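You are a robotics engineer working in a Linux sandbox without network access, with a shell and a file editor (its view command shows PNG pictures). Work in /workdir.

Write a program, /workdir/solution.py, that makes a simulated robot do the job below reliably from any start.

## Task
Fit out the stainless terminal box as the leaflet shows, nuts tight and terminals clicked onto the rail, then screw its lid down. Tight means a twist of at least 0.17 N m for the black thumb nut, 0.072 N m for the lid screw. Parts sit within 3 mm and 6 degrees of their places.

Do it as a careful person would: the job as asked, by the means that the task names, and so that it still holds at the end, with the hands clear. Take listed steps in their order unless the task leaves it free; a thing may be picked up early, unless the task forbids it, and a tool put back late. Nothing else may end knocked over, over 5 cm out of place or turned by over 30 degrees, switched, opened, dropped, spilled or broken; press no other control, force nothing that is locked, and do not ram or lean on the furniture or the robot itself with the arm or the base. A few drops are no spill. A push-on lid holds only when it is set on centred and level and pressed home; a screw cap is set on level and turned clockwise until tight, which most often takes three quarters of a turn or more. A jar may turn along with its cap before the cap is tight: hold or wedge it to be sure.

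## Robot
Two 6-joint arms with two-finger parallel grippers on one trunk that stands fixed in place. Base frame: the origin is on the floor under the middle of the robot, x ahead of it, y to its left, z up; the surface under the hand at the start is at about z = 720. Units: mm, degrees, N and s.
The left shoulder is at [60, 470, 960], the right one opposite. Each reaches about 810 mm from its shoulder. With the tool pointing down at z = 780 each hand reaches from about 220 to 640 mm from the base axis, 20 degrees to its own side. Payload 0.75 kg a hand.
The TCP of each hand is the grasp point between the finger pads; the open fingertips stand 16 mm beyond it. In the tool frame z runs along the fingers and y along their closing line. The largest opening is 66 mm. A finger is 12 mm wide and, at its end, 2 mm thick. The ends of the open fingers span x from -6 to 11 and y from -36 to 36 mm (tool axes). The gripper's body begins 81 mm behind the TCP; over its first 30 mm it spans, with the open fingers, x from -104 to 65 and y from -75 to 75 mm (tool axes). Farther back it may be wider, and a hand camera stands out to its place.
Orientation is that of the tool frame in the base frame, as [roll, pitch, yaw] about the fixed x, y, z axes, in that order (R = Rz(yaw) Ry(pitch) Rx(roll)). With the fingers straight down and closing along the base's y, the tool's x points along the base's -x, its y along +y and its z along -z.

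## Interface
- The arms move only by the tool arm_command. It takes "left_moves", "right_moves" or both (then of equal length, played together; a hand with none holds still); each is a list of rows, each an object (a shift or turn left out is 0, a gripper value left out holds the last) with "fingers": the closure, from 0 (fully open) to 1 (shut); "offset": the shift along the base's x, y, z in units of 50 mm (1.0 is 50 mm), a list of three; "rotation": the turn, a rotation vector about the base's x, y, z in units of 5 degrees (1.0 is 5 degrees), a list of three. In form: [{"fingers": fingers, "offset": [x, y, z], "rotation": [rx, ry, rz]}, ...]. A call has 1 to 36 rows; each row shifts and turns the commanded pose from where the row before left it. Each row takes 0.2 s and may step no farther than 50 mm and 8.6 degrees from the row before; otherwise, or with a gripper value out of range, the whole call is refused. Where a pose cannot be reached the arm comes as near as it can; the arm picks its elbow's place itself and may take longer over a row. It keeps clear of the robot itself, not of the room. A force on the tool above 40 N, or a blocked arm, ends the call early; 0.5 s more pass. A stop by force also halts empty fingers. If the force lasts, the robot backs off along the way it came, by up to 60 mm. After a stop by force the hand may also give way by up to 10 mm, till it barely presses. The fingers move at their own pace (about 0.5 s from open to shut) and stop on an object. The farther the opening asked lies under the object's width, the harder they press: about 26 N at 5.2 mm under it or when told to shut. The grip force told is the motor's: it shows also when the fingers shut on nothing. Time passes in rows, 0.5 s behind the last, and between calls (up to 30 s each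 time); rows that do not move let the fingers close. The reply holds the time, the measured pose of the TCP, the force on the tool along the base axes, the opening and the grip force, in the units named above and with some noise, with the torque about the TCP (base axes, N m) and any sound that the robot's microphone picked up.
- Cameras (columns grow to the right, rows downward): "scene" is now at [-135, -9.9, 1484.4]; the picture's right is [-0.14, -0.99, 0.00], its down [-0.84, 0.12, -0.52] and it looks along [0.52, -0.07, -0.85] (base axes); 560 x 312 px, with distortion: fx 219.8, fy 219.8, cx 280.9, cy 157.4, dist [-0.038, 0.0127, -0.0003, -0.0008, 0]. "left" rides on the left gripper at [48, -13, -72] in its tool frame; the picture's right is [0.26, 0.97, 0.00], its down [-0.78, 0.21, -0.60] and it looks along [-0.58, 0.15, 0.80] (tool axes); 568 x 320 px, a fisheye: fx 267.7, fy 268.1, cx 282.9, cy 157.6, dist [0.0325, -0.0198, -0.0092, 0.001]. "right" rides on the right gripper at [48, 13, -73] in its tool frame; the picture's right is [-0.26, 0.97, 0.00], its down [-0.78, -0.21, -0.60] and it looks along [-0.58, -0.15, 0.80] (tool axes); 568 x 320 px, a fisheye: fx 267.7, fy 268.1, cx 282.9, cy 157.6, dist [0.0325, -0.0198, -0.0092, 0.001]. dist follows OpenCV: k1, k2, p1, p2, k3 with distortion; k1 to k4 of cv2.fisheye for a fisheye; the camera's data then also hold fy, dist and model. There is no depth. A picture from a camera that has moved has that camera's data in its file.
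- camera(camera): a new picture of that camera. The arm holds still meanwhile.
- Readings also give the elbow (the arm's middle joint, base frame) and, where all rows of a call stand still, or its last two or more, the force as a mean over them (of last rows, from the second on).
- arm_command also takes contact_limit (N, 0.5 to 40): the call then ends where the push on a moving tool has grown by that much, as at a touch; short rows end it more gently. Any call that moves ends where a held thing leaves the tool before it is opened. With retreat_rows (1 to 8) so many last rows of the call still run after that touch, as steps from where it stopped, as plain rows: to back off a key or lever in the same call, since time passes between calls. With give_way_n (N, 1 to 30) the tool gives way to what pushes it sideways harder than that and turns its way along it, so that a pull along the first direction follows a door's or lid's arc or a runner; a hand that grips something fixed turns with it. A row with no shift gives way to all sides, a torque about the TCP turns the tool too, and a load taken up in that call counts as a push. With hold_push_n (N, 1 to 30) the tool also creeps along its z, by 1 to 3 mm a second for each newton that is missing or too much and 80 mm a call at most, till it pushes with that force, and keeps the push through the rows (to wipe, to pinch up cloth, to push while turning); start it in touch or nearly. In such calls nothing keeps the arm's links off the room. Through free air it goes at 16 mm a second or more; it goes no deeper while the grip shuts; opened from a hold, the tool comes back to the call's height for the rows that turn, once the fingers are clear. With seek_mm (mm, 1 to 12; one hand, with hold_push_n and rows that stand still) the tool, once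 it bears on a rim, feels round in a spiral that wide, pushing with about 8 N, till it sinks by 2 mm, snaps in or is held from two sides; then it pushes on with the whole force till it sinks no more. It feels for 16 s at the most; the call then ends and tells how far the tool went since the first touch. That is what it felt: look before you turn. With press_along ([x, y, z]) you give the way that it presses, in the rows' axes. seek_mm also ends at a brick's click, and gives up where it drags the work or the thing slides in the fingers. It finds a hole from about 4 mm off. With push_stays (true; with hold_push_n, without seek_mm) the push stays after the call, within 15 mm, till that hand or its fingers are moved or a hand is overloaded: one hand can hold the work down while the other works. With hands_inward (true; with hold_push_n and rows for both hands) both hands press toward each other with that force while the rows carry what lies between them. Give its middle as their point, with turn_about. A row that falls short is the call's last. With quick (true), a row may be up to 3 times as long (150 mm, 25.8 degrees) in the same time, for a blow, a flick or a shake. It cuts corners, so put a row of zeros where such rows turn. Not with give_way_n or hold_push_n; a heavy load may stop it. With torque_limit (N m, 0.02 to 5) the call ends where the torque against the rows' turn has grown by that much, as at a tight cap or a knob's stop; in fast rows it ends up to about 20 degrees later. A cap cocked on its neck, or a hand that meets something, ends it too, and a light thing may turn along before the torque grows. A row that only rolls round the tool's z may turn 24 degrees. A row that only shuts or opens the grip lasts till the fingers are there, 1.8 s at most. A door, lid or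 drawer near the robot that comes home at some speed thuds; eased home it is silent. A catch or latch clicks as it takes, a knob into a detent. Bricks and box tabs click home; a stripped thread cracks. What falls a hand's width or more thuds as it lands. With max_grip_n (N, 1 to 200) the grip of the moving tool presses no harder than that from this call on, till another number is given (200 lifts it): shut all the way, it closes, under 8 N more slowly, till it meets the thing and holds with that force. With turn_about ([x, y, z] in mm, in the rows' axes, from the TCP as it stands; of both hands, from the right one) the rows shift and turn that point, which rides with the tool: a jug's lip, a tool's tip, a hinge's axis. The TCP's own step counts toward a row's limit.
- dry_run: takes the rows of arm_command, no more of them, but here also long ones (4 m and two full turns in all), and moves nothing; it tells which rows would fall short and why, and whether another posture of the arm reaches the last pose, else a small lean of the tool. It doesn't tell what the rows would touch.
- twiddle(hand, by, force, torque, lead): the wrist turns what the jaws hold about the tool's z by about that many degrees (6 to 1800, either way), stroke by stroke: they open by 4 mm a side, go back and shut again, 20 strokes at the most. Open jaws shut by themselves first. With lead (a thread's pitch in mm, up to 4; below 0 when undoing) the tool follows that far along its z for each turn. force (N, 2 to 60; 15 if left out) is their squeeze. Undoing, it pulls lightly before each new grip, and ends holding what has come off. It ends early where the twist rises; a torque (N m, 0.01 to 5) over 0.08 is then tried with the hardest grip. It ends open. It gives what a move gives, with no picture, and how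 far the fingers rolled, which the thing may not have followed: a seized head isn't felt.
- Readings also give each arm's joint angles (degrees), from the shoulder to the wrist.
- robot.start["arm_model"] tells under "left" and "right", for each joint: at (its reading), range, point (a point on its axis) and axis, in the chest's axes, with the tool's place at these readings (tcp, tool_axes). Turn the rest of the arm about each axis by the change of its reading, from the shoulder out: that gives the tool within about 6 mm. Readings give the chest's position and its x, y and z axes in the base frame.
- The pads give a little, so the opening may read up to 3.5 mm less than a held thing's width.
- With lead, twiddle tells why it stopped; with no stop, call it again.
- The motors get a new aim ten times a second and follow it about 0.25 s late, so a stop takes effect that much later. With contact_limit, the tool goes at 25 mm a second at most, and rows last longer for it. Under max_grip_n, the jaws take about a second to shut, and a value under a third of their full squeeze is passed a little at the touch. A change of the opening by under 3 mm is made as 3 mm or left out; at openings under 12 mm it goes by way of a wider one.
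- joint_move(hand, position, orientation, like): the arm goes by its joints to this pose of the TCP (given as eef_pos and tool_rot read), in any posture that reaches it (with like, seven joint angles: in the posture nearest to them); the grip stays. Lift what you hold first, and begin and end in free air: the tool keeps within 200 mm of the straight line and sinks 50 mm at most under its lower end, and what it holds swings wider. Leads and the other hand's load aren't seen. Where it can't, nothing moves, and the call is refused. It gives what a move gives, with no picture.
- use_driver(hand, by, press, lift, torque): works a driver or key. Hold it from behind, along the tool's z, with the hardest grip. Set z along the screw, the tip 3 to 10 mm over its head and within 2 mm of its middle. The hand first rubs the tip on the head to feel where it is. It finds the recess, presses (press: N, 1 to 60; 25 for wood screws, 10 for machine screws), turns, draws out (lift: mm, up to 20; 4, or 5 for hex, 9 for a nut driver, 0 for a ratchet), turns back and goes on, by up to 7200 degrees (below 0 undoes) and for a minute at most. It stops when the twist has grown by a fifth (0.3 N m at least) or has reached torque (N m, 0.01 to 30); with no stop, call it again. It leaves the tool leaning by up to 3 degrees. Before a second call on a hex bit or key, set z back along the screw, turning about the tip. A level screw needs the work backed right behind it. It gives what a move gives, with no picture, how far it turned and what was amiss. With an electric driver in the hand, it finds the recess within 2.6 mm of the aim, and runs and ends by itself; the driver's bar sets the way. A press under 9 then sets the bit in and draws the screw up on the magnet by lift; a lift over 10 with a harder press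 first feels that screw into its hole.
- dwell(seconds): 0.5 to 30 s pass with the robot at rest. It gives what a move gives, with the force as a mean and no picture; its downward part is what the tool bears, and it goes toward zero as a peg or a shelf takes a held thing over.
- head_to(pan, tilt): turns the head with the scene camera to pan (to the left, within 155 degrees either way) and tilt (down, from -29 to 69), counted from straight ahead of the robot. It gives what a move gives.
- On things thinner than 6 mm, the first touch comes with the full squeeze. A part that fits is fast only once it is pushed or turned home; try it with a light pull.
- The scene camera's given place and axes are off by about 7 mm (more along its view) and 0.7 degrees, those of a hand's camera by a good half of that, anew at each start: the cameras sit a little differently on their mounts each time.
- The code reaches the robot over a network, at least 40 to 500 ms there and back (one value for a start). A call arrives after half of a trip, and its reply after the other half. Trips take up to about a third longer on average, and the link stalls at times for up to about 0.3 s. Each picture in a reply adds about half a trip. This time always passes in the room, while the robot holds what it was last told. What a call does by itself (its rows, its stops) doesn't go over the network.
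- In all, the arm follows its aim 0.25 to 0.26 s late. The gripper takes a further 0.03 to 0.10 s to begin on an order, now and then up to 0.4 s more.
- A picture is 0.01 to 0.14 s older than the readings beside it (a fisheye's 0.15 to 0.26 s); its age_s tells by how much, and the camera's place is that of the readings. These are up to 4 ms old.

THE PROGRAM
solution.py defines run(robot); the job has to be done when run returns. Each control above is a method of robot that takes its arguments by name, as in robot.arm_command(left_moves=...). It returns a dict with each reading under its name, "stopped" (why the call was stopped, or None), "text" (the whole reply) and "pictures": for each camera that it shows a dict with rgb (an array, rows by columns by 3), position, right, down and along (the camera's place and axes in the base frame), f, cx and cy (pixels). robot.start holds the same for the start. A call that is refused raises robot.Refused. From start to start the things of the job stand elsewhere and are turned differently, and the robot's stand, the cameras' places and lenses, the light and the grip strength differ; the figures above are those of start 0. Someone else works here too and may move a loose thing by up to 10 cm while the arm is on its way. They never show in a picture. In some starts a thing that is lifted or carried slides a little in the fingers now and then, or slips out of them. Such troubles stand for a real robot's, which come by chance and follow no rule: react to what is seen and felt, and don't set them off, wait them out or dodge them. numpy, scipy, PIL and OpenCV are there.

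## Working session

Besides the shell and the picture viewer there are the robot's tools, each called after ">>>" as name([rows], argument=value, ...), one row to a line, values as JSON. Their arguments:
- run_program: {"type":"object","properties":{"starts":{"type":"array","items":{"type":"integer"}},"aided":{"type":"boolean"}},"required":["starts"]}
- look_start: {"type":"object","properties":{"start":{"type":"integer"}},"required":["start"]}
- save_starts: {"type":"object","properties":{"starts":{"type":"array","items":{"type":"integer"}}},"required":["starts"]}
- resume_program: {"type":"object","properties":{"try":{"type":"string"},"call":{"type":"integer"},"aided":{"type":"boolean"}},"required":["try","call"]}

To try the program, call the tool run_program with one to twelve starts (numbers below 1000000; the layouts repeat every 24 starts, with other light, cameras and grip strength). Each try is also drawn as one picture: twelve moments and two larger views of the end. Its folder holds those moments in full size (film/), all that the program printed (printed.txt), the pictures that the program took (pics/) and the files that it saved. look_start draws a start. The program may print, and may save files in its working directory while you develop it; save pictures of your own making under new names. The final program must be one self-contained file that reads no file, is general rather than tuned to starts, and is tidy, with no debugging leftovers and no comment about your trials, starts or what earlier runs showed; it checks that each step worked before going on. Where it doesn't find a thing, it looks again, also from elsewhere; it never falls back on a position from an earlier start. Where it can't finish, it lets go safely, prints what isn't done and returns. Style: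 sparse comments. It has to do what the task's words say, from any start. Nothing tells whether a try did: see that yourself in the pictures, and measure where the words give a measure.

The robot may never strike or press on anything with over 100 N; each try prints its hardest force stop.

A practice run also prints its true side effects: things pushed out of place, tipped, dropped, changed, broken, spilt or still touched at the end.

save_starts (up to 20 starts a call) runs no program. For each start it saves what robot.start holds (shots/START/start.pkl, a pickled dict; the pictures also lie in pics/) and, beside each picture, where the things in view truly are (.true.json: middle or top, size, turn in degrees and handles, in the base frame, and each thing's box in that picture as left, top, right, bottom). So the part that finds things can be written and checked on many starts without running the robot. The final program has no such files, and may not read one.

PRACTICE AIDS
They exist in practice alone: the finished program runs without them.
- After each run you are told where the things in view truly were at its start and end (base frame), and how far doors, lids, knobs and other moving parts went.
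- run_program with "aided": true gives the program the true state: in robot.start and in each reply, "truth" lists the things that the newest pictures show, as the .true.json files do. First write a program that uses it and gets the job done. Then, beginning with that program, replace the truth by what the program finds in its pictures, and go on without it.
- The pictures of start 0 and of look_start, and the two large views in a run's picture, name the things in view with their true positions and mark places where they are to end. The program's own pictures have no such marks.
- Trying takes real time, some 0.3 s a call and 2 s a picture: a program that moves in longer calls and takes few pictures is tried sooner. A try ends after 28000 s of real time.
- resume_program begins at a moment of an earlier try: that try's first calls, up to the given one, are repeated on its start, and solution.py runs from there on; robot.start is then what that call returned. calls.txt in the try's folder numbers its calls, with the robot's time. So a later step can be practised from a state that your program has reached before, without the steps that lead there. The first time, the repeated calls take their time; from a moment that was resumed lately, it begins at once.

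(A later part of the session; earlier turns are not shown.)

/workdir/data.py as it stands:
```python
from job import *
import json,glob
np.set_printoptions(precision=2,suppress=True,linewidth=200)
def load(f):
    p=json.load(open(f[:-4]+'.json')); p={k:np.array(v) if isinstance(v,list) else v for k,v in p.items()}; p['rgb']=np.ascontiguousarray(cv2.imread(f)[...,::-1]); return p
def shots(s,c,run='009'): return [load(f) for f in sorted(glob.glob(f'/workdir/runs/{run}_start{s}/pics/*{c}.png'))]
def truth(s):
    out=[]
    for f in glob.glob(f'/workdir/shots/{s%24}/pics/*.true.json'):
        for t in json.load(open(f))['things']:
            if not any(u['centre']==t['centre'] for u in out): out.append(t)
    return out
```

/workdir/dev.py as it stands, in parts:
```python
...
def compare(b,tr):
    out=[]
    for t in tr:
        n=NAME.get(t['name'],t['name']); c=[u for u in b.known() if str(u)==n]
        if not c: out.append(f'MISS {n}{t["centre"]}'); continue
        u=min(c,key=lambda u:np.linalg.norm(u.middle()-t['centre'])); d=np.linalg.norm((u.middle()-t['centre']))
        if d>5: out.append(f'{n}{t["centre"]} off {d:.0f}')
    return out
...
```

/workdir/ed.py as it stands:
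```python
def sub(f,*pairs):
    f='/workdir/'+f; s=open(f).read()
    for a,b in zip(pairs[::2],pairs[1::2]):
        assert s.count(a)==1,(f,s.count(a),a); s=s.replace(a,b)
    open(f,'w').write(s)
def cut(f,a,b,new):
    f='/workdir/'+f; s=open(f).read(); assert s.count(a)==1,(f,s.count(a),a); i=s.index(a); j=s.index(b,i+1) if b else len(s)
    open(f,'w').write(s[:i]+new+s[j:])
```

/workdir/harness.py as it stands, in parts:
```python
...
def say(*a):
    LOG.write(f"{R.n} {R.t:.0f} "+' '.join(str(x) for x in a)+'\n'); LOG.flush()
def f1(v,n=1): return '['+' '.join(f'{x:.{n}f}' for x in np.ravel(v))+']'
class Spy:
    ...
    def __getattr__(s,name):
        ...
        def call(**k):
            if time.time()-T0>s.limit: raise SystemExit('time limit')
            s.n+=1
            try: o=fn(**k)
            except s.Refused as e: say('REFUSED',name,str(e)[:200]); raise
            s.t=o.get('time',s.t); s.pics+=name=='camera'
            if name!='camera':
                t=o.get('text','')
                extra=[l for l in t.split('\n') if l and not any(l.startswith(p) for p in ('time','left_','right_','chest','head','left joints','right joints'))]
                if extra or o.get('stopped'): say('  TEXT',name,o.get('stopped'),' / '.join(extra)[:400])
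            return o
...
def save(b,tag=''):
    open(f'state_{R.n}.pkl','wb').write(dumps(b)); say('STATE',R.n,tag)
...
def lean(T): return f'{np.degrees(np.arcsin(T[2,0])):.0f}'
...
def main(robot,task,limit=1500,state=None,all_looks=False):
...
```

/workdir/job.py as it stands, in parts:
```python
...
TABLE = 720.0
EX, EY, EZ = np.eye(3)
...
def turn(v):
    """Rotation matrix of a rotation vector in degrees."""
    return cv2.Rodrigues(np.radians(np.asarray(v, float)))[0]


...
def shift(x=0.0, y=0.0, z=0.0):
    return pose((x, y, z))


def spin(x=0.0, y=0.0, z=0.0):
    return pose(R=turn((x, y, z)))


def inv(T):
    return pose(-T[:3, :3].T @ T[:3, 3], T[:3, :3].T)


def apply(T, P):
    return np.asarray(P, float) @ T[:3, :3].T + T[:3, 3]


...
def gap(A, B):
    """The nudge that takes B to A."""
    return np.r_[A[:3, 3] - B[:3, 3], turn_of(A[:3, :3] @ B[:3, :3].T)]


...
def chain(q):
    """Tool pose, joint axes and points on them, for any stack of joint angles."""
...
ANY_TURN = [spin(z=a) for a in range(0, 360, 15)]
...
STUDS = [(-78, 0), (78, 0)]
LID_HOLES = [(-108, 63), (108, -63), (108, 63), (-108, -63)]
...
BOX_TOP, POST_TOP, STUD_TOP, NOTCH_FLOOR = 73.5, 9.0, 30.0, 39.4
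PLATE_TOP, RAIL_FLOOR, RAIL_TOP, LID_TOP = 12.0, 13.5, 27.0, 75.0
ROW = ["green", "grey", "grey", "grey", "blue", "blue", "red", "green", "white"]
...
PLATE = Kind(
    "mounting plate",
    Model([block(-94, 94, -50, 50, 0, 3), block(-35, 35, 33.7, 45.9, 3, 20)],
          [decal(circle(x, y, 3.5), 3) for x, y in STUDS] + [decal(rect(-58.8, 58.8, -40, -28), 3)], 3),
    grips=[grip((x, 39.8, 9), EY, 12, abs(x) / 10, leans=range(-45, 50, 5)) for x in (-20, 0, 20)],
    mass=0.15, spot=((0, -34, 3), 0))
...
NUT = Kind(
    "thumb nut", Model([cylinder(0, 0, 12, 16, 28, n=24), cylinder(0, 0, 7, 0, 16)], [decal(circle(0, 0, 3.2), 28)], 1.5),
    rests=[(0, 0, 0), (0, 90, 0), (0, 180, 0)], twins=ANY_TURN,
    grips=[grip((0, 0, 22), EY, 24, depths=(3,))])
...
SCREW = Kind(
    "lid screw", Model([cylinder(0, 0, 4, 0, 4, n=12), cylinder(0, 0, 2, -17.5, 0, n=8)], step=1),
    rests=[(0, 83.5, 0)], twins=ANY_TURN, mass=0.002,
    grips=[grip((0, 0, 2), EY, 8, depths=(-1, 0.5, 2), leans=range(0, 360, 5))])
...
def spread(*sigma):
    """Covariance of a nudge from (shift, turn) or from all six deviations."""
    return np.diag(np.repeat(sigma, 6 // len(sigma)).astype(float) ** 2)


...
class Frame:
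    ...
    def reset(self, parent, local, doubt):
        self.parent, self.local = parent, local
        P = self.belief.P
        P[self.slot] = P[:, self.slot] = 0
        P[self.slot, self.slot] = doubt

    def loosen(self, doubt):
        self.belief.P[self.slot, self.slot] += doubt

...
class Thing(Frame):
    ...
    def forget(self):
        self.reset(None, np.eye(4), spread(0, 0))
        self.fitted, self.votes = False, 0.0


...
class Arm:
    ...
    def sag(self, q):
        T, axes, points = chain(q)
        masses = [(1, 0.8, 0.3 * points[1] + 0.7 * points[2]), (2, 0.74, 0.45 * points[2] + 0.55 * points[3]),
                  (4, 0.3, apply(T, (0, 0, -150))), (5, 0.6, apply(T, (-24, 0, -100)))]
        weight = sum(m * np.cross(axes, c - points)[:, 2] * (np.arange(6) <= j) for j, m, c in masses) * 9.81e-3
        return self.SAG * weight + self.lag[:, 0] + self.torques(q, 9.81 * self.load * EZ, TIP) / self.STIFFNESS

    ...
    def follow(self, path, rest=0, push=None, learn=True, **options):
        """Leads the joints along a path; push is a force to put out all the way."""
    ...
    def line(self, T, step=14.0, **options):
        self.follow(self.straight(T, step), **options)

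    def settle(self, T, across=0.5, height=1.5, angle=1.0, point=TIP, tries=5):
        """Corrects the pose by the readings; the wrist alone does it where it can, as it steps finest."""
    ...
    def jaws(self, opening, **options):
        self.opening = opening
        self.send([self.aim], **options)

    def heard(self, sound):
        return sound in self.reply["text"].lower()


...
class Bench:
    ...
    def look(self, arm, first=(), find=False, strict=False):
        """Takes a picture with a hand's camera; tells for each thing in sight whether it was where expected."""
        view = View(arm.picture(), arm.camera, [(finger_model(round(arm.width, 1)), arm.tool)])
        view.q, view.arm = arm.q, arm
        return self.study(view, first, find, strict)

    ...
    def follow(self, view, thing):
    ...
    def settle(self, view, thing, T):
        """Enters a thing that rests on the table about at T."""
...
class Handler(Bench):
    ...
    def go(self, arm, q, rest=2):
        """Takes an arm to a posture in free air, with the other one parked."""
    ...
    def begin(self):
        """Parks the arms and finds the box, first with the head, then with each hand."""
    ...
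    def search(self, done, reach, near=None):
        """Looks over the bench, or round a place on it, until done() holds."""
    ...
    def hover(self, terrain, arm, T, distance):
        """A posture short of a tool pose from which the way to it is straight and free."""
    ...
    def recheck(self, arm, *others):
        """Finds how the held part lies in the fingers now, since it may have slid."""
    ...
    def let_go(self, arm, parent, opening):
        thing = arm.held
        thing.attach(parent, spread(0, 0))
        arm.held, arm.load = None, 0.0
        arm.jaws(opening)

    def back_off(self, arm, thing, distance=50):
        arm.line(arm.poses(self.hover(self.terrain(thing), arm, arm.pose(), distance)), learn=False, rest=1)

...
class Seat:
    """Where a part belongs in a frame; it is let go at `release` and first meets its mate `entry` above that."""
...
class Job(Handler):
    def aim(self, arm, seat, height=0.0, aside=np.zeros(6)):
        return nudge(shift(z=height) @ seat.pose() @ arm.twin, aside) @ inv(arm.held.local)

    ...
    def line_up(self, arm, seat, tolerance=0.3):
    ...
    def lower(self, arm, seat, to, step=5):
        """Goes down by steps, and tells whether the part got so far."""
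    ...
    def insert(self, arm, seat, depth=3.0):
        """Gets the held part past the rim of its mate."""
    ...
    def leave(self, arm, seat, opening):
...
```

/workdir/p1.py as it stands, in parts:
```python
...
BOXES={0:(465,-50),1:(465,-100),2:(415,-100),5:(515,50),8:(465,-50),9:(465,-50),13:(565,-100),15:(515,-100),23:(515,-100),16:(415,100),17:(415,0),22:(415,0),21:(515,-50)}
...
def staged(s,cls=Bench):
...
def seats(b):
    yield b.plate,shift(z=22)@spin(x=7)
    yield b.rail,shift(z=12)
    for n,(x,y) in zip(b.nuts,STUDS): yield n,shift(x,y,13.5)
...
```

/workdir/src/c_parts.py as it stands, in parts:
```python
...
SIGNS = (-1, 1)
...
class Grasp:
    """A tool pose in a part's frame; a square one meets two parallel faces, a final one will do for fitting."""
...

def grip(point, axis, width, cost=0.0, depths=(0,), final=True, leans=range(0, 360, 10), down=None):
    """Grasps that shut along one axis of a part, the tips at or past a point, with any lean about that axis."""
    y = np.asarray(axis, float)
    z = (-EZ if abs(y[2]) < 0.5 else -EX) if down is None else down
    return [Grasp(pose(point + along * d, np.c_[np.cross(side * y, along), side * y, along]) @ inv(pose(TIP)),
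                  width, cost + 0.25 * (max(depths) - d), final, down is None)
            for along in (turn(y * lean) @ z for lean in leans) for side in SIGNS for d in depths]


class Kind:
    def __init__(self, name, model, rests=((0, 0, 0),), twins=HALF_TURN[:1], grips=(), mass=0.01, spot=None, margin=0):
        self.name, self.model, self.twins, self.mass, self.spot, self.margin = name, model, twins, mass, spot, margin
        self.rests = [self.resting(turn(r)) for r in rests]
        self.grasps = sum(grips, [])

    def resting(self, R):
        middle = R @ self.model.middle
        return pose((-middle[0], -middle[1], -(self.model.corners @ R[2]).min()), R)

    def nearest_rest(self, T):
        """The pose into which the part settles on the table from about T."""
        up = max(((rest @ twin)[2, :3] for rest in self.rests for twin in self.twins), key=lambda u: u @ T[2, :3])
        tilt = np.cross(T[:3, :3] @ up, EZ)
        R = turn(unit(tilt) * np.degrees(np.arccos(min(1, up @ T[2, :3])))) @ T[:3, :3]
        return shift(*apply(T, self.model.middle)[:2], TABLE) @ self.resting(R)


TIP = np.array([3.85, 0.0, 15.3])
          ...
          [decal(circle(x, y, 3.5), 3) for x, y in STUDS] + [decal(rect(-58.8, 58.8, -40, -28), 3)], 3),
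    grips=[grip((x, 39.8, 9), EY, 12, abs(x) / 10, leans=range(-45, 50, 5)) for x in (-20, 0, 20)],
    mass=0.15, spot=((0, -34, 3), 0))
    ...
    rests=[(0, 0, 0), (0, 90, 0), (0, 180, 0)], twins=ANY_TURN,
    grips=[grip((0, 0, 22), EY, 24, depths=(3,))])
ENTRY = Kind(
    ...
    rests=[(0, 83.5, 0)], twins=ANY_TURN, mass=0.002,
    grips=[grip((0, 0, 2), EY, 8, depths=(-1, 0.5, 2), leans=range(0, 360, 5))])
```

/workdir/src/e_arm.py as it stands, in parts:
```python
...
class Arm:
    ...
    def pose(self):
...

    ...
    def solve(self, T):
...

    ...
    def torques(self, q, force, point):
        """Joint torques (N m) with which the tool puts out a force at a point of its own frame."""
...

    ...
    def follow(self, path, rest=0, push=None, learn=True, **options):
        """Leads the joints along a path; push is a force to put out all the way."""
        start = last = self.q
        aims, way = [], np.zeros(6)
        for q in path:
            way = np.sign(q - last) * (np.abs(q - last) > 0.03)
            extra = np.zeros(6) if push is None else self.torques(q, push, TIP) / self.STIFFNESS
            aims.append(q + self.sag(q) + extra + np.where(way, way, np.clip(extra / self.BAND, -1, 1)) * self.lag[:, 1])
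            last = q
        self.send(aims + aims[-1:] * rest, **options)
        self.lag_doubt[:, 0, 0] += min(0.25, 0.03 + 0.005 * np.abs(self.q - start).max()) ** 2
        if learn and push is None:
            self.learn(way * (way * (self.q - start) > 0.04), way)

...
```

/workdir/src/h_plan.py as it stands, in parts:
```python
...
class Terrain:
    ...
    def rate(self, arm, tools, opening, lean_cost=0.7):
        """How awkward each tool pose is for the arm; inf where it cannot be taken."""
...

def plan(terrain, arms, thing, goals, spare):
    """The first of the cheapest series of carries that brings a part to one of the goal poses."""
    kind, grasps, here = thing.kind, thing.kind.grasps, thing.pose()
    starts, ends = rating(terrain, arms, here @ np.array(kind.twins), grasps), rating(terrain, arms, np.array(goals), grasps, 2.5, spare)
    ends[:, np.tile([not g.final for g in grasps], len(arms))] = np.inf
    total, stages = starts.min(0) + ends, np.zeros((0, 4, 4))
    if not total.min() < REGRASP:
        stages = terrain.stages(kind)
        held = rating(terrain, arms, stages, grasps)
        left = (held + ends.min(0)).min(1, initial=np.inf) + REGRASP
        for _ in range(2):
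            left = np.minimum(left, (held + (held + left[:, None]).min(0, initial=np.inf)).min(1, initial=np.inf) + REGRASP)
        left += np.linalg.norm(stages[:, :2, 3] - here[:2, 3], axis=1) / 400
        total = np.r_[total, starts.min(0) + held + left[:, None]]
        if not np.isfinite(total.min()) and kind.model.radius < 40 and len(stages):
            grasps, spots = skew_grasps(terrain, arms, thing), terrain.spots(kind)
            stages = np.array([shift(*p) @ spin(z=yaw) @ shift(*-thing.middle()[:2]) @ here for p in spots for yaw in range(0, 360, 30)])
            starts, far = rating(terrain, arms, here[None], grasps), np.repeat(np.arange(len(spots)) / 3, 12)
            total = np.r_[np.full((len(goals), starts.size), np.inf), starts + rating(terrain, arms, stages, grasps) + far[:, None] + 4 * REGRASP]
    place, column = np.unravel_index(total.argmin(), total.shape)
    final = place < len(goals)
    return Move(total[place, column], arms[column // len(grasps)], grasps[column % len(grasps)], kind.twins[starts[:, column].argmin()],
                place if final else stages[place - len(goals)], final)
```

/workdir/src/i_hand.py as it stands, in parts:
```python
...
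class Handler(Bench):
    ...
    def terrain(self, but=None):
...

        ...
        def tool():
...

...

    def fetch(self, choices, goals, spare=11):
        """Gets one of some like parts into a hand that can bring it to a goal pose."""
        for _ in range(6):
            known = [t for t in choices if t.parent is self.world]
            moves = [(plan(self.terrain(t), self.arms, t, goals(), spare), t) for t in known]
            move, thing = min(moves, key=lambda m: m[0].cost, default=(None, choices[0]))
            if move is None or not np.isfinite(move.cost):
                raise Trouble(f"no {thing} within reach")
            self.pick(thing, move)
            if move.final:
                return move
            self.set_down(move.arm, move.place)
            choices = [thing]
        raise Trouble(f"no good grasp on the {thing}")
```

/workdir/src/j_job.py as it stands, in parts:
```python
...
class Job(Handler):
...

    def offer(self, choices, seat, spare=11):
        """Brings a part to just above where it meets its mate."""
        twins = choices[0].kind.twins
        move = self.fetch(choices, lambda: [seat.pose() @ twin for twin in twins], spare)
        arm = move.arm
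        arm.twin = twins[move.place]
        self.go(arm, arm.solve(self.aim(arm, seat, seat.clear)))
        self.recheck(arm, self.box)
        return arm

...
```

```bash
cd /workdir && cat > /tmp/e1.py <<'EOF'
from ed import *
cut('src/c_parts.py','def grip(','class Kind:','''def grip(point, axis, width, cost=0.0, depths=(0,), final=True, leans=range(0, 360, 10), down=None, aside=0.0):
    """Grasps that shut along one axis of a part, the tips at or past a point, with any lean about that axis."""
    y = np.asarray(axis, float)
    z = (-EZ if abs(y[2]) < 0.5 else -EX) if down is None else down
    return [Grasp(pose(point + along * d, np.c_[np.cross(side * y, along), side * y, along]) @ inv(pose(TIP + aside * EX)),
                  width, cost + 0.25 * (max(depths) - d), final, down is None)
            for along in (turn(y * lean) @ z for lean in leans) for side in SIGNS for d in depths]


def low_grip(x, y, floor, width, cost=0.0):
    """Grasps from above, across y, whose lower corner comes down to a level at (x, y)."""
    grasps = grip((x, y, 0), EY, width, cost, leans=range(-55, 60, 5))
    for g in grasps:
        slope = g.tool[2, 0]
        g.tool = g.tool @ shift(x=np.sign(slope) * np.interp(abs(slope), (0.2, 0.5, 0.7), (0, 3.8, 5.5)))
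        g.tool[2, 3] += floor + 5 * abs(slope) - apply(g.tool, TIP)[2]
    return grasps


''')
sub('src/c_parts.py','grips=[grip((x, 39.8, 9), EY, 12, abs(x) / 10, leans=range(-45, 50, 5)) for x in (-20, 0, 20)]','grips=[low_grip(x, 39.8, 4.5, 12, abs(x) / 10) for x in (-20, 0, 20)]',
 'grips=[grip((0, 0, 2), EY, 8, depths=(-1, 0.5, 2), leans=range(0, 360, 5))])','grips=[grip((0, 0, 2), EY, 8, depths=(d,), leans=range(0, 360, 5), aside=a) for a, d in ((-2.4, 2.8), (0, 3.3), (2.4, 2.8))])',
 'grips=[grip((0, 0, 22), EY, 24, depths=(3,))])','grips=[grip((0, 0, 22), EY, 24, depths=(3,))])')
sub('src/e_arm.py','''        for q in path:
            way''','''        for q, force in zip(path, np.broadcast_to(0 if push is None else push, (len(path), 3))):
            way''','extra = np.zeros(6) if push is None else self.torques(q, push, TIP) / self.STIFFNESS','extra = self.torques(q, force, TIP) / self.STIFFNESS',
 'push is a force to put out all the way.','push is a force to put out on the way.')
sub('src/h_plan.py','def plan(terrain, arms, thing, goals, spare):','def plan(terrain, arms, thing, goals, spare, stroke=0):',
 '''    total, stages = starts''','''    ends = np.mean([np.roll(ends, i, 0) for i in range(stroke + 1)], 0)
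    total, stages = starts''')
open('src/h_plan.py','a').write('''

def best_stroke(terrain, arms, T, grasps, opening):
    """Arm, grasp and falling yaws of the best clockwise stroke about the upright axis of T."""
    yaws, options = np.arange(0, -360, -6), []
    frames = np.array([T @ spin(z=a) for a in yaws])
    for arm in arms:
        for grasp in grasps:
            tools = frames @ grasp.tool
            cost, q = terrain.rate(arm, tools, opening), arm.solve(tools)
            cost[~(np.abs(q - np.roll(q, 1, 0)).max(1) < 20)] = np.inf
            for n in (30, 24, 20, 16, 12, 10, 8, 6, 4):
                mean = np.mean([np.roll(cost, -i) for i in range(n + 1)], 0) / 2 + 25 / n
                options.append((mean.min(), arm, grasp, yaws[mean.argmin()] - 6 * np.arange(n + 1)))
    return min(options, key=lambda o: o[0])
''')
sub('src/i_hand.py','def fetch(self, choices, goals, spare=11):','def fetch(self, choices, goals, spare=11, stroke=0):','goals(), spare), t)','goals(), spare, stroke), t)')
sub('src/j_job.py','def offer(self, choices, seat, spare=11):','def offer(self, choices, seat, spare=11, stroke=0):','for twin in twins], spare)','for twin in twins], spare, stroke)')
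sub('harness.py',"""            if name!='camera':
                t=o.get('text','')""","""            if name=='camera' and o.get('truth'):
                tr=o['truth']['things'] if isinstance(o['truth'],dict) else o['truth']
                tr=[u for u in tr if u['foot_top_z'][0]>721 and 'driver' not in u['name']]
                if tr: say('  TRUE',' | '.join(f"{u['name'][-9:]} {f1(u['centre'],0)} y{u['yaw']:.0f} t{u['tilt']}" for u in tr))
            if name!='camera':
                t=o.get('text','')""","""'left joints','right joints'))]""","""'left joints','right joints')) and 'joints allow' not in l]""")
EOF
python /tmp/e1.py 2>&1 || PYTHONPATH=/workdir python /tmp/e1.py; sh build.sh; grep -n "truth" -r runs/005_start0/solution.py | head; python -c "
import pickle; L=pickle.load(open('runs/005_start0/log.pkl','rb')); x=L[0] if isinstance(L,list) else L; print(type(x), x.keys() if isinstance(x,dict) else [type(i) for i in x])
for i in (x if not isinstance(x,dict) else [x]):
    if isinstance(i,dict) and 'truth' in i: print(str(i['truth'])[:600])
"
```

```text
<class 'tuple'> [<class 'str'>, <class 'dict'>, <class 'dict'>]
[{'name': 'mounting plate', 'centre': [332.0, 290.0, 730.0], 'size': [188.0, 100.0, 21.0], 'yaw': -96.0, 'tilt': 0, 'foot_top_z': [720.0, 741.0]}, {'name': 'terminal rail', 'centre': [292.0, -21.0, 737.0], 'size': [184.0, 35.0, 34.0], 'yaw': -120.0, 'tilt': 0, 'foot_top_z': [720.0, 754.0]}, {'name': 'cable entry', 'centre': [613.0, 12.0, 737.0], 'size': [38.0, 27.0, 34.0], 'yaw': 84.0, 'tilt': 0, 'foot_top_z': [720.0, 754.0]}, {'name': 'cable entry', 'centre': [597.0, -160.0, 737.0], 'size': [38.0, 27.0, 34.0], 'yaw': -101.0, 'tilt': 0, 'foot_top_z': [720.0, 754.0]}, {'name': 'stainless lid', 
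```

```bash
cd /workdir && cat > exp.py <<'EOF'
from harness import *
import harness
from dev import compare,truth
def opening(b,n,need):
    b.begin(); say('begun',[f1(a.joints.offset) for a in b.arms])
    b.search(lambda:all(t.parent for t in need(b)),380)
    say('missing',[str(u) for u in b.things if u.parent is None],compare(b,truth(n))); save(b,'surveyed')
def feel(arm,tag):
    r=arm.reply; F=np.array(r[arm.side+'_ft_force']); M=np.array(r[arm.side+'_torque']); T,ax,pt=chain(arm.q)
    tau=np.cross(ax,T[:3,3]-pt)@F/1000+ax@M
    say(f'   FEEL {tag} w {arm.width} g {r[arm.side+"_grip_force"]} F',f1(F),'tau',f1(tau,2),'lag',f1(arm.aim-arm.q-arm.sag(arm.q),2),'tip',f1(apply(arm.pose(),TIP)))
def plate(b):
    s=Seat(b.box,shift(z=POST_TOP),9,60,shift(z=13)@spin(x=5))
    m=b.fetch([b.plate],lambda:[s.pose()],5); arm=m.arm; arm.twin=np.eye(4)
    for i in range(3):
        feel(arm,'plate'); b.recheck(arm); arm.line(shift(z=10)@arm.pose(),learn=False,rest=3)
    b.go(arm,arm.solve(b.aim(arm,s,s.clear))); feel(arm,'over'); b.recheck(arm,b.box)
    save(b,'plate offered'); b.insert(arm,s); b.lower(arm,s,-4); b.look(arm,[b.box,b.plate]); b.leave(arm,s,17); b.look(arm,[b.box,b.plate]); save(b,'plate in')
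def rail(b,z=PLATE_TOP):
    s=Seat(b.box,shift(z=z),30-z,45)
    arm=b.offer([b.rail],s); save(b,'rail offered'); b.insert(arm,s); b.lower(arm,s,0); b.leave(arm,s,43); b.look(arm,[b.box,b.rail]); save(b,'rail in')
def around(arm,axis,degrees,step=6):
    T=arm.pose(); n=max(1,int(round(abs(degrees)/step)))
    return arm.solve(np.array([shift(*axis)@spin(z=a)@shift(*-axis)@T for a in np.linspace(0,degrees,n+1)[1:]]))
def start_thread(b,arm,s):
    t=arm.held; axis=s.pose()[:3,3]
    feel(arm,'before'); arm.follow([arm.q],2,push=-3*EZ); feel(arm,'pressed'); b.look(arm,[b.box,t])
    for i in range(2):
        arm.follow(around(arm,axis,-30),1,push=-3*EZ); feel(arm,'turned')
    b.look(arm,[b.box,t]); arm.follow([arm.q],2,push=3*EZ); feel(arm,'pulled'); b.look(arm,[b.box,t]); arm.follow([arm.q],2,push=-3*EZ); feel(arm,'pressed')
    b.let_go(arm,s.frame,arm.grasp.width+8); t.fitted=True; t.loosen(spread(1,2)); b.back_off(arm,t,30); b.look(arm,[b.box,t]); save(b,'started'); return t
def turning(b,t,s,grasps,follow,strokes,limit,grip):
    ter=b.terrain(t); opening=grasps[0].width+8
    def centre(): return shift(*s.pose()[:2,3],t.pose()[2,3] if follow else s.pose()[2,3])
    cost,arm,g,yaws=best_stroke(ter,b.arms,s.pose()@shift(z=0),grasps,opening); R0=pose(R=s.pose()[:3,:3])
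    say('STROKE',arm.side,f'{cost:.1f}',yaws[0],yaws[-1],'lean',lean(g.tool))
    tools=lambda:np.array([centre()@R0@spin(z=a)@g.tool for a in yaws])
    arm.opening=opening; b.go(arm,b.hover(ter,arm,tools()[0],30)); b.look(arm,[b.box,t]); arm.line(tools()[0]); hard=0; total=0
    for k in range(strokes):
        arm.settle(tools()[0],1.2,0.8,2,tries=2); path=arm.solve(tools())
        arm.jaws(0,max_grip_n=grip); feel(arm,f'shut {k}'); lag=0
        step=10 if not hard and k>1 else 4
        for i in range(1,len(path),step):
            arm.follow(path[i:i+step],learn=False); total+=6*len(path[i:i+step]); feel(arm,f'turn {total}'); lag=abs((arm.aim-arm.q)[5])
            if lag>limit or arm.heard('crack'): hard+=1; break
        arm.follow([arm.q],learn=False); arm.jaws(opening)
        back=arm.solve(tools())[:min(i+step,len(path))][::-1]
        arm.follow(back[1::4].tolist()+[back[-1]],1)
        if k%2==0 or hard: t.loosen(spread(.1,.1,1,.1,.1,.1)); b.look(arm,[b.box,t]); say('  HEIGHT',f1(gap(t.pose(),s.pose())[:3]))
        if hard: save(b,'hard'); return arm,tools,g
    save(b,'turned'); return arm,tools,g
def clutch(b,t,arm,tools,opening,grips):
    for grip in grips:
        arm.settle(tools()[0],1.2,0.8,2,tries=2); path=arm.solve(tools()); arm.jaws(0,max_grip_n=grip); feel(arm,f'shut at {grip}')
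        for i in range(1,min(9,len(path)-1),2):
            arm.follow(path[i:i+2],learn=False); feel(arm,f'clutch {i*6+6}')
        arm.follow([arm.q],learn=False); arm.jaws(opening); arm.follow(path[:i+1][::-1],1); b.look(arm,[b.box,t])
    arm.jaws(opening,max_grip_n=200); b.back_off(arm,t); save(b,'clutched')
def nut(b,i,z=RAIL_FLOOR):
    s=Seat(b.box,shift(*STUDS[i],z),30-z,40)
    arm=b.offer([t for t in b.nuts if not t.fitted],s,7,4); save(b,'nut offered'); b.line_up(arm,s); b.lower(arm,s,0,3); t=start_thread(b,arm,s)
    arm,tools,g=turning(b,t,s,low_grip(0,0,18,24),True,24,1.6,12); clutch(b,t,arm,tools,32,(6,12,200))
def lid(b):
    s=Seat(b.box,shift(z=66),7.5,30)
    arm=b.offer([b.lid],s); save(b,'lid offered'); b.insert(arm,s); b.lower(arm,s,-2); b.leave(arm,s,30); b.look(arm,[b.box,b.lid]); save(b,'lid on')
def screw(b,i):
    s=Seat(b.box,shift(*LID_HOLES[i],76.5),10.5,28,shift(z=7))
    arm=b.offer([t for t in b.screws if not t.fitted],s,11,4); save(b,'screw offered'); b.insert(arm,s,2); b.lower(arm,s,0,3); t=start_thread(b,arm,s)
    s=Seat(b.box,s.local,0,0)
    arm,tools,g=turning(b,t,s,low_grip(0,0,.8,8),False,24,1.0,200); clutch(b,t,arm,tools,16,(12,200,200))
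def terminal(b,i,z=22):
    s=Seat(b.box,shift(-52+13*i,0,z),5,40)
    arm=b.offer([t for t in b.terminals if not t.fitted and t.colour==ROW[i]],s); save(b,'terminal offered'); b.line_up(arm,s); b.lower(arm,s,0,3); feel(arm,'on rail'); b.look(arm,[b.box,arm.held]); q=arm.q
    for f in (4,8,12,16,20,25,30):
        arm.follow([q],1,push=-f*EZ); feel(arm,f'press {f}')
        if arm.heard('click'): break
    b.recheck(arm,b.box); arm.follow([arm.q]*2,1,push=[-5*EZ,0*EZ]); feel(arm,'eased'); b.leave(arm,s,59); b.look(arm,[b.box]); save(b,'terminal in')
def first(b,n):
    if n==3: opening(b,n,lambda b:b.parts[:-2]); plate(b); rail(b); nut(b,1)
    if n==6: PLATE.grasps=grip((0,39.8,9),EY,12,leans=range(-45,50,5)); opening(b,n,lambda b:b.parts[:-2]); plate(b); rail(b); terminal(b,0)
    if n==4: opening(b,n,lambda b:b.parts[:-2]); lid(b); screw(b,1)
    if n==10: opening(b,n,lambda b:b.parts[:-2]); lid(b); screw(b,0)
    if n==11: opening(b,n,lambda b:b.parts[:-2]); rail(b,9); nut(b,1,10.5)
    if n==8: opening(b,n,lambda b:b.parts[:-2]); rail(b,9); terminal(b,0,19); terminal(b,1,19)
EOF
cat > p4.py <<'EOF'
from p1 import *
for s in map(int,sys.argv[1:]):
    b=staged(s,Job); out=[]
    for th,L in seats(b):
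        if th.parent is not None and th.kind is not NUT: th.local=b.box.pose()@(L if th is not b.plate else shift(z=9))
        if th is b.rail:
            for i in (0,1):
                t=time.time(); c,a,g,y=best_stroke(b.terrain(),b.arms,b.box.pose()@shift(*STUDS[i],13.5),low_grip(0,0,18,24),32); out.append(f'N{a.side[0]}{c:.1f}/{y[0]-y[-1]}/{np.degrees(np.arcsin(g.tool[2,0])):.0f}')
    b.lid.reset(b.world,b.box.pose()@shift(z=66),spread(0,0))
    for i in range(4):
        T=b.box.pose()@shift(*LID_HOLES[i],76.5)
        c,a,g,y=best_stroke(b.terrain(),b.arms,T,low_grip(0,0,.8,8),16); out.append(f'S{a.side[0]}{c:.1f}/{y[0]-y[-1]}/{np.degrees(np.arcsin(g.tool[2,0])):.0f}')
        th=b.screws[0]; th.reset(b.world,shift(300,-100+50*i,TABLE)@spin(z=70*i+s*20)@SCREW.rests[0],spread(0,0)); goals=[T@shift(z=7)@w for w in ANY_TURN]; txt=''
        for n in range(3):
            m=plan(b.terrain(th),b.arms,th,goals,11,4)
            if not np.isfinite(m.cost): txt+='FAIL'; break
            A=th.pose()@m.twin@m.grasp.tool; P=goals[m.place] if m.final else m.place; B=P@m.grasp.tool
            txt+=(f'[{m.cost:.0f}]' if n==0 else '')+f"{m.arm.side[0].upper()}{'' if m.grasp.square else '*'}{np.degrees(np.arcsin(A[2,0])):.0f}>{np.degrees(np.arcsin(B[2,0])):.0f} "
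            th.local=P
            if m.final: break
        out.append(txt); th.forget()
    print(s,BOXES[s],' '.join(out),flush=True)
EOF
export OMP_NUM_THREADS=1; time python p4.py 4 10 11 13
```

```text
4 (465, 50) Nl4.6/36/5 Nr3.5/60/-5 Sl0.8/180/0 [14]R-2>-2 L-33>50  Sr0.8/180/0 [12]R2>2 R-43>40  Sr1.6/120/-20 [13]R2>2 R-43>40  Sl0.8/180/0 [13]L-2>-2 L-43>40 
10 (465, 50) Nl4.6/36/5 Nr3.5/60/-5 Sl0.8/180/0 [14]R2>2 L-38>45  Sr0.8/180/0 [8]R-43>40  Sr1.6/120/-20 [13]R-7>-7 R-43>40  Sl0.8/180/0 [13]L2>2 L-43>40 
11 (465, 0) Nl4.7/36/-10 Nr1.8/120/5 Sl1.0/180/-5 [16]R2>2 L-48>35  Sr0.8/180/0 [12]R2>2 R-43>40  Sr1.0/180/-5 [13]R-2>-2 R-43>40  Sl0.8/180/0 [12]L2>2 L-43>40 
13 (565, -100) Nrinf/180/55 Nr2.5/96/0 Srinf/180/55 [27]R*-0>-0 R*-0>-0 R*-0>-0  Sr0.8/180/0 [7]R-43>40  Sr1.6/120/-20 [13]L2>2 R-43>40  Sl2.0/96/-25 [27]L*0>0 R*-0>-0 R*-0>-0 
real	1m6.603s
user	1m3.371s
sys	0m2.858s
```

```bash
cd /workdir && python - <<'EOF'
from ed import *
sub('exp.py',"if n==4: opening(","if n==4: SCREW.grasps=[g for g in SCREW.grasps if g.tool[2,0]<0.1 or g.tool[2,0]>.9]; opening(")
EOF
cat > solution.py <<'EOF'
import sys
sys.path.insert(0,'/workdir')
import harness, exp
def run(robot):
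    harness.main(robot, exp.first, limit=1500)
EOF
cat runs/011_start7/solution.py; python -c "import exp"
```

```text
import sys; sys.path.insert(0,'/workdir')
import harness, exp
def run(robot):
    harness.main(robot,exp.first,limit=1000)
```

>>> run_program(starts=[3,6,4,10,11,8], aided=true)

```text
start 3: the program ran to its end; ended at 76 s after 28 calls; force stops 0; side effects: none; picture: runs/012_start3/film.png
truly, at the start (base frame, mm): mounting plate middle [331.0, 423.0, 730.0], turned -75.0 degrees; terminal rail middle [276.0, 200.0, 737.0], turned -112.0 degrees; cable entry middle [283.0, 23.0, 737.0], turned 86.0 degrees; cable entry middle [247.0, -92.0, 737.0], turned -9.0 degrees; stainless lid middle [529.0, 371.0, 738.0], turned -84.0 degrees; black thumb nut middle [358.0, -75.0, 734.0], turned -103.0 degrees; black thumb nut middle [354.0, -193.0, 734.0], turned -152.0 degrees; green terminal middle [625.0, -268.0, 726.0], turned -31.0 degrees; grey terminal middle [472.0, -266.0, 726.0], turned 119.0 degrees; grey terminal middle [392.0, -258.0, 726.0], turned -72.0 degrees; grey terminal middle [621.0, -137.0, 726.0], turned 115.0 degrees; blue terminal middle [345.0, 3.0, 726.0], turned 163.0 degrees; blue terminal middle [466.0, -149.0, 726.0], turned -80.0 degrees; fuse terminal middle [578.0, -388.0, 726.0], turned 68.0 degrees; green terminal middle [529.0, -297.0, 736.0], turned -163.0 degrees; end stop middle [265.0, -227.0, 726.0], turned -108.0 degrees
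truly, at the end (base frame, mm): mounting plate middle [331.0, 423.0, 730.0], turned -75.0 degrees; terminal rail middle [276.0, 200.0, 737.0], turned -112.0 degrees; cable entry middle [283.0, 23.0, 737.0], turned 86.0 degrees; cable entry middle [247.0, -92.0, 737.0], turned -9.0 degrees; stainless lid middle [529.0, 371.0, 738.0], turned -84.0 degrees; black thumb nut middle [358.0, -75.0, 734.0], turned -103.0 degrees; black thumb nut middle [354.0, -193.0, 734.0], turned -152.0 degrees; green terminal middle [625.0, -268.0, 726.0], turned -31.0 degrees; grey terminal middle [472.0, -266.0, 726.0], turned 119.0 degrees; grey terminal middle [392.0, -258.0, 726.0], turned -72.0 degrees; grey terminal middle [621.0, -137.0, 726.0], turned 115.0 degrees; blue terminal middle [345.0, 3.0, 726.0], turned 163.0 degrees; blue terminal middle [466.0, -149.0, 726.0], turned -80.0 degrees; fuse terminal middle [578.0, -388.0, 726.0], turned 68.0 degrees; green terminal middle [529.0, -297.0, 736.0], turned -163.0 degrees; end stop middle [265.0, -227.0, 726.0], turned -108.0 degrees
ENDED: Trouble('the right camera does not make out the box')
calls 28 pics 11 robot 76s real 83s cpu 14s

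start 6: the program ran to its end; ended at 240 s after 93 calls; force stops 0; side effects: none; picture: runs/012_start6/film.png
truly, at the start (base frame, mm): mounting plate middle [298.0, 338.0, 730.0], turned -76.0 degrees; terminal rail middle [244.0, 96.0, 737.0], turned -85.0 degrees; cable entry middle [528.0, -357.0, 737.0], turned 81.0 degrees; cable entry middle [338.0, -76.0, 737.0], turned 106.0 degrees; stainless lid middle [499.0, 373.0, 738.0], turned 102.0 degrees; black thumb nut middle [232.0, -248.0, 734.0], turned 99.0 degrees; black thumb nut middle [336.0, 57.0, 734.0], turned -121.0 degrees; green terminal middle [330.0, -19.0, 726.0], turned 88.0 degrees; grey terminal middle [381.0, -251.0, 726.0], turned 74.0 degrees; grey terminal middle [609.0, -134.0, 726.0], turned 161.0 degrees; grey terminal middle [238.0, -53.0, 726.0], turned -151.0 degrees; blue terminal middle [471.0, -137.0, 726.0], turned 131.0 degrees; blue terminal middle [380.0, -346.0, 726.0], turned 132.0 degrees; fuse terminal middle [437.0, -439.0, 726.0], turned -163.0 degrees; green terminal middle [268.0, -415.0, 726.0], turned 103.0 degrees; end stop middle [371.0, -162.0, 726.0], turned -118.0 degrees
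truly, at the end (base frame, mm): mounting plate middle [465.0, 50.0, 739.0], turned -90.0 degrees; terminal rail middle [244.0, 96.0, 737.0], turned -85.0 degrees; cable entry middle [528.0, -357.0, 737.0], turned 81.0 degrees; cable entry middle [338.0, -76.0, 737.0], turned 106.0 degrees; stainless lid middle [499.0, 373.0, 738.0], turned 102.0 degrees; black thumb nut middle [232.0, -248.0, 734.0], turned 99.0 degrees; black thumb nut middle [336.0, 57.0, 734.0], turned -121.0 degrees; green terminal middle [330.0, -19.0, 726.0], turned 88.0 degrees; grey terminal middle [381.0, -251.0, 726.0], turned 74.0 degrees; grey terminal middle [609.0, -134.0, 726.0], turned 161.0 degrees; grey terminal middle [238.0, -53.0, 726.0], turned -151.0 degrees; blue terminal middle [471.0, -137.0, 726.0], turned 131.0 degrees; blue terminal middle [380.0, -346.0, 726.0], turned 132.0 degrees; fuse terminal middle [437.0, -439.0, 726.0], turned -163.0 degrees; green terminal middle [268.0, -415.0, 726.0], turned 103.0 degrees; end stop middle [371.0, -162.0, 726.0], turned -118.0 degrees
ENDED: Trouble('no rail within reach')
calls 93 pics 27 robot 240s real 266s cpu 45s

start 4: the program ran to its end; ended at 256 s after 81 calls; force stops 0; side effects: none; picture: runs/012_start4/film.png
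truly, at the start (base frame, mm): mounting plate middle [286.0, 254.0, 730.0], turned -101.0 degrees; terminal rail middle [284.0, 43.0, 737.0], turned 116.0 degrees; cable entry middle [395.0, -266.0, 737.0], turned -155.0 degrees; cable entry middle [503.0, -260.0, 737.0], turned 33.0 degrees; stainless lid middle [552.0, 427.0, 738.0], turned 168.0 degrees; black thumb nut middle [241.0, -102.0, 734.0], turned 12.0 degrees; black thumb nut middle [412.0, 232.0, 734.0], turned 113.0 degrees; green terminal middle [504.0, -435.0, 726.0], turned 141.0 degrees; grey terminal middle [254.0, -351.0, 726.0], turned 22.0 degrees; grey terminal middle [242.0, -192.0, 726.0], turned 146.0 degrees; grey terminal middle [630.0, -246.0, 726.0], turned 39.0 degrees; blue terminal middle [414.0, -183.0, 726.0], turned 47.0 degrees; blue terminal middle [691.0, -348.0, 726.0], turned -98.0 degrees; fuse terminal middle [319.0, -157.0, 726.0], turned 74.0 degrees; green terminal middle [411.0, -469.0, 726.0], turned -11.0 degrees; end stop middle [311.0, -95.0, 726.0], turned -114.0 degrees
truly, at the end (base frame, mm): mounting plate middle [286.0, 254.0, 730.0], turned -101.0 degrees; terminal rail middle [284.0, 43.0, 737.0], turned 116.0 degrees; cable entry middle [395.0, -266.0, 737.0], turned -155.0 degrees; cable entry middle [503.0, -260.0, 737.0], turned 33.0 degrees; stainless lid middle [465.0, 49.0, 804.0], turned -90.0 degrees; black thumb nut middle [241.0, -102.0, 734.0], turned 12.0 degrees; black thumb nut middle [412.0, 232.0, 734.0], turned 113.0 degrees; green terminal middle [504.0, -435.0, 726.0], turned 141.0 degrees; grey terminal middle [254.0, -351.0, 726.0], turned 22.0 degrees; grey terminal middle [242.0, -192.0, 726.0], turned 146.0 degrees; grey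 terminal middle [630.0, -246.0, 726.0], turned 39.0 degrees; blue terminal middle [414.0, -183.0, 726.0], turned 47.0 degrees; blue terminal middle [691.0, -348.0, 726.0], turned -98.0 degrees; fuse terminal middle [319.0, -157.0, 726.0], turned 74.0 degrees; green terminal middle [411.0, -469.0, 726.0], turned -11.0 degrees; end stop middle [311.0, -95.0, 726.0], turned -114.0 degrees
ENDED: Trouble('the lid screw is not where it was')
calls 81 pics 24 robot 255s real 277s cpu 63s

start 10: the program ran to its end; ended at 268 s after 121 calls; force stops 0; side effects: none; picture: runs/012_start10/film.png
truly, at the start (base frame, mm): mounting plate middle [365.0, 317.0, 730.0], turned -61.0 degrees; terminal rail middle [314.0, 101.0, 737.0], turned -113.0 degrees; cable entry middle [239.0, -308.0, 737.0], turned -66.0 degrees; cable entry middle [621.0, -209.0, 737.0], turned -49.0 degrees; stainless lid middle [620.0, 422.0, 738.0], turned -163.0 degrees; black thumb nut middle [243.0, -186.0, 734.0], turned 4.0 degrees; black thumb nut middle [331.0, -33.0, 734.0], turned -80.0 degrees; green terminal middle [336.0, -401.0, 726.0], turned -119.0 degrees; grey terminal middle [456.0, -457.0, 726.0], turned 128.0 degrees; grey terminal middle [543.0, -341.0, 726.0], turned 89.0 degrees; grey terminal middle [303.0, -294.0, 726.0], turned -103.0 degrees; blue terminal middle [379.0, -263.0, 726.0], turned 112.0 degrees; blue terminal middle [365.0, -121.0, 726.0], turned 174.0 degrees; fuse terminal middle [301.0, -220.0, 726.0], turned 50.0 degrees; green terminal middle [372.0, -336.0, 726.0], turned 103.0 degrees; end stop middle [596.0, -25.0, 726.0], turned 146.0 degrees
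truly, at the end (base frame, mm): mounting plate middle [365.0, 317.0, 730.0], turned -61.0 degrees; terminal rail middle [314.0, 101.0, 737.0], turned -113.0 degrees; cable entry middle [239.0, -308.0, 737.0], turned -66.0 degrees; cable entry middle [621.0, -209.0, 737.0], turned -49.0 degrees; stainless lid middle [466.0, 49.0, 804.0], turned -90.0 degrees; black thumb nut middle [243.0, -186.0, 734.0], turned 4.0 degrees; black thumb nut middle [331.0, -33.0, 734.0], turned -80.0 degrees; green terminal middle [336.0, -401.0, 726.0], turned -119.0 degrees; grey terminal middle [456.0, -457.0, 726.0], turned 128.0 degrees; grey terminal middle [543.0, -341.0, 726.0], turned 89.0 degrees; grey terminal middle [303.0, -294.0, 726.0], turned -103.0 degrees; blue terminal middle [379.0, -263.0, 726.0], turned 112.0 degrees; blue terminal middle [365.0, -121.0, 726.0], turned 174.0 degrees; fuse terminal middle [301.0, -220.0, 726.0], turned 50.0 degrees; green terminal middle [372.0, -336.0, 726.0], turned 103.0 degrees; lid screw middle [528.0, 169.0, 799.0], turned -174.0 degrees
ENDED: AttributeError("'list' object has no attribute 'shape'")
calls 121 pics 28 robot 268s real 320s cpu 54s

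start 11: the program ran to its end; ended at 279 s after 123 calls; force stops 0; side effects: none; picture: runs/012_start11/film.png
truly, at the start (base frame, mm): mounting plate middle [307.0, 349.0, 730.0], turned -107.0 degrees; terminal rail middle [276.0, 124.0, 737.0], turned -77.0 degrees; cable entry middle [480.0, -324.0, 737.0], turned -92.0 degrees; cable entry middle [334.0, -154.0, 737.0], turned -112.0 degrees; stainless lid middle [582.0, 413.0, 738.0], turned 80.0 degrees; black thumb nut middle [345.0, -431.0, 734.0], turned -57.0 degrees; black thumb nut middle [411.0, 154.0, 734.0], turned -80.0 degrees; green terminal middle [661.0, -269.0, 726.0], turned -19.0 degrees; grey terminal middle [265.0, -38.0, 726.0], turned 124.0 degrees; grey terminal middle [392.0, -167.0, 726.0], turned 44.0 degrees; grey terminal middle [293.0, -265.0, 726.0], turned -143.0 degrees; blue terminal middle [339.0, -41.0, 726.0], turned -172.0 degrees; blue terminal middle [513.0, -167.0, 726.0], turned 152.0 degrees; fuse terminal middle [261.0, -153.0, 726.0], turned -67.0 degrees; green terminal middle [310.0, -366.0, 726.0], turned -21.0 degrees; end stop middle [384.0, -246.0, 726.0], turned 82.0 degrees
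truly, at the end (base frame, mm): mounting plate middle [307.0, 349.0, 730.0], turned -107.0 degrees; terminal rail middle [464.0, -1.0, 746.0], turned -90.0 degrees; cable entry middle [480.0, -324.0, 737.0], turned -92.0 degrees; cable entry middle [334.0, -154.0, 737.0], turned -112.0 degrees; stainless lid middle [582.0, 413.0, 738.0], turned 80.0 degrees; black thumb nut middle [464.0, -78.0, 753.0], turned -37.0 degrees; black thumb nut middle [411.0, 154.0, 734.0], turned -80.0 degrees; green terminal middle [661.0, -269.0, 726.0], turned -19.0 degrees; grey terminal middle [265.0, -38.0, 726.0], turned 124.0 degrees; grey terminal middle [392.0, -167.0, 726.0], turned 44.0 degrees; grey terminal middle [293.0, -265.0, 726.0], turned -143.0 degrees; blue terminal middle [339.0, -41.0, 726.0], turned -172.0 degrees; blue terminal middle [513.0, -167.0, 726.0], turned 152.0 degrees; fuse terminal middle [261.0, -153.0, 726.0], turned -67.0 degrees; green terminal middle [310.0, -366.0, 726.0], turned -21.0 degrees; end stop middle [384.0, -246.0, 726.0], turned 82.0 degrees
ENDED: AttributeError("'list' object has no attribute 'shape'")
calls 123 pics 24 robot 279s real 324s cpu 41s

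start 8: the program ran to its end; ended at 285 s after 133 calls; force stops 1, the hardest at 40 N; side effects: term case is still touched; term earth is still touched; picture: runs/012_start8/film.png
truly, at the start (base frame, mm): mounting plate middle [321.0, 251.0, 730.0], turned 117.0 degrees; terminal rail middle [293.0, 32.0, 737.0], turned 52.0 degrees; cable entry middle [253.0, -437.0, 737.0], turned -98.0 degrees; stainless lid middle [532.0, 227.0, 738.0], turned -103.0 degrees; black thumb nut middle [291.0, -135.0, 734.0], turned -82.0 degrees; black thumb nut middle [282.0, -198.0, 734.0], turned -88.0 degrees; green terminal middle [371.0, -353.0, 726.0], turned 152.0 degrees; grey terminal middle [336.0, -573.0, 726.0], turned 148.0 degrees; grey terminal middle [473.0, -332.0, 726.0], turned -25.0 degrees; grey terminal middle [321.0, -459.0, 726.0], turned -50.0 degrees; blue terminal middle [479.0, -243.0, 726.0], turned -17.0 degrees; blue terminal middle [255.0, -549.0, 726.0], turned 132.0 degrees; fuse terminal middle [275.0, -306.0, 726.0], turned 51.0 degrees; green terminal middle [475.0, -507.0, 726.0], turned 149.0 degrees; end stop middle [362.0, -208.0, 726.0], turned -102.0 degrees; lid screw middle [284.0, -379.0, 723.0], turned -165.0 degrees
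truly, at the end (base frame, mm): mounting plate middle [321.0, 251.0, 730.0], turned 117.0 degrees; terminal rail middle [463.0, -51.0, 746.0], turned -90.0 degrees; cable entry middle [583.0, -91.0, 737.0], turned -104.0 degrees; cable entry middle [253.0, -437.0, 737.0], turned -98.0 degrees; stainless lid middle [532.0, 227.0, 738.0], turned -103.0 degrees; black thumb nut middle [291.0, -135.0, 734.0], turned -82.0 degrees; black thumb nut middle [282.0, -198.0, 734.0], turned -88.0 degrees; green terminal middle [464.0, -6.0, 759.0], turned -90.0 degrees; grey terminal middle [336.0, -573.0, 726.0], turned 148.0 degrees; grey terminal middle [473.0, -332.0, 726.0], turned -25.0 degrees; grey terminal middle [321.0, -459.0, 726.0], turned -50.0 degrees; blue terminal middle [479.0, -243.0, 726.0], turned -17.0 degrees; blue terminal middle [255.0, -549.0, 726.0], turned 132.0 degrees; fuse terminal middle [275.0, -306.0, 726.0], turned 51.0 degrees; green terminal middle [475.0, -507.0, 726.0], turned 149.0 degrees; end stop middle [362.0, -208.0, 726.0], turned -102.0 degrees
ENDED: Trouble('stopped in row 2 (right hand): the force on the tool passed its limit at 40 N (the readings are from after the stop); the commanded pose is now the measured one')
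calls 133 pics 29 robot 285s real 318s cpu 51s
```

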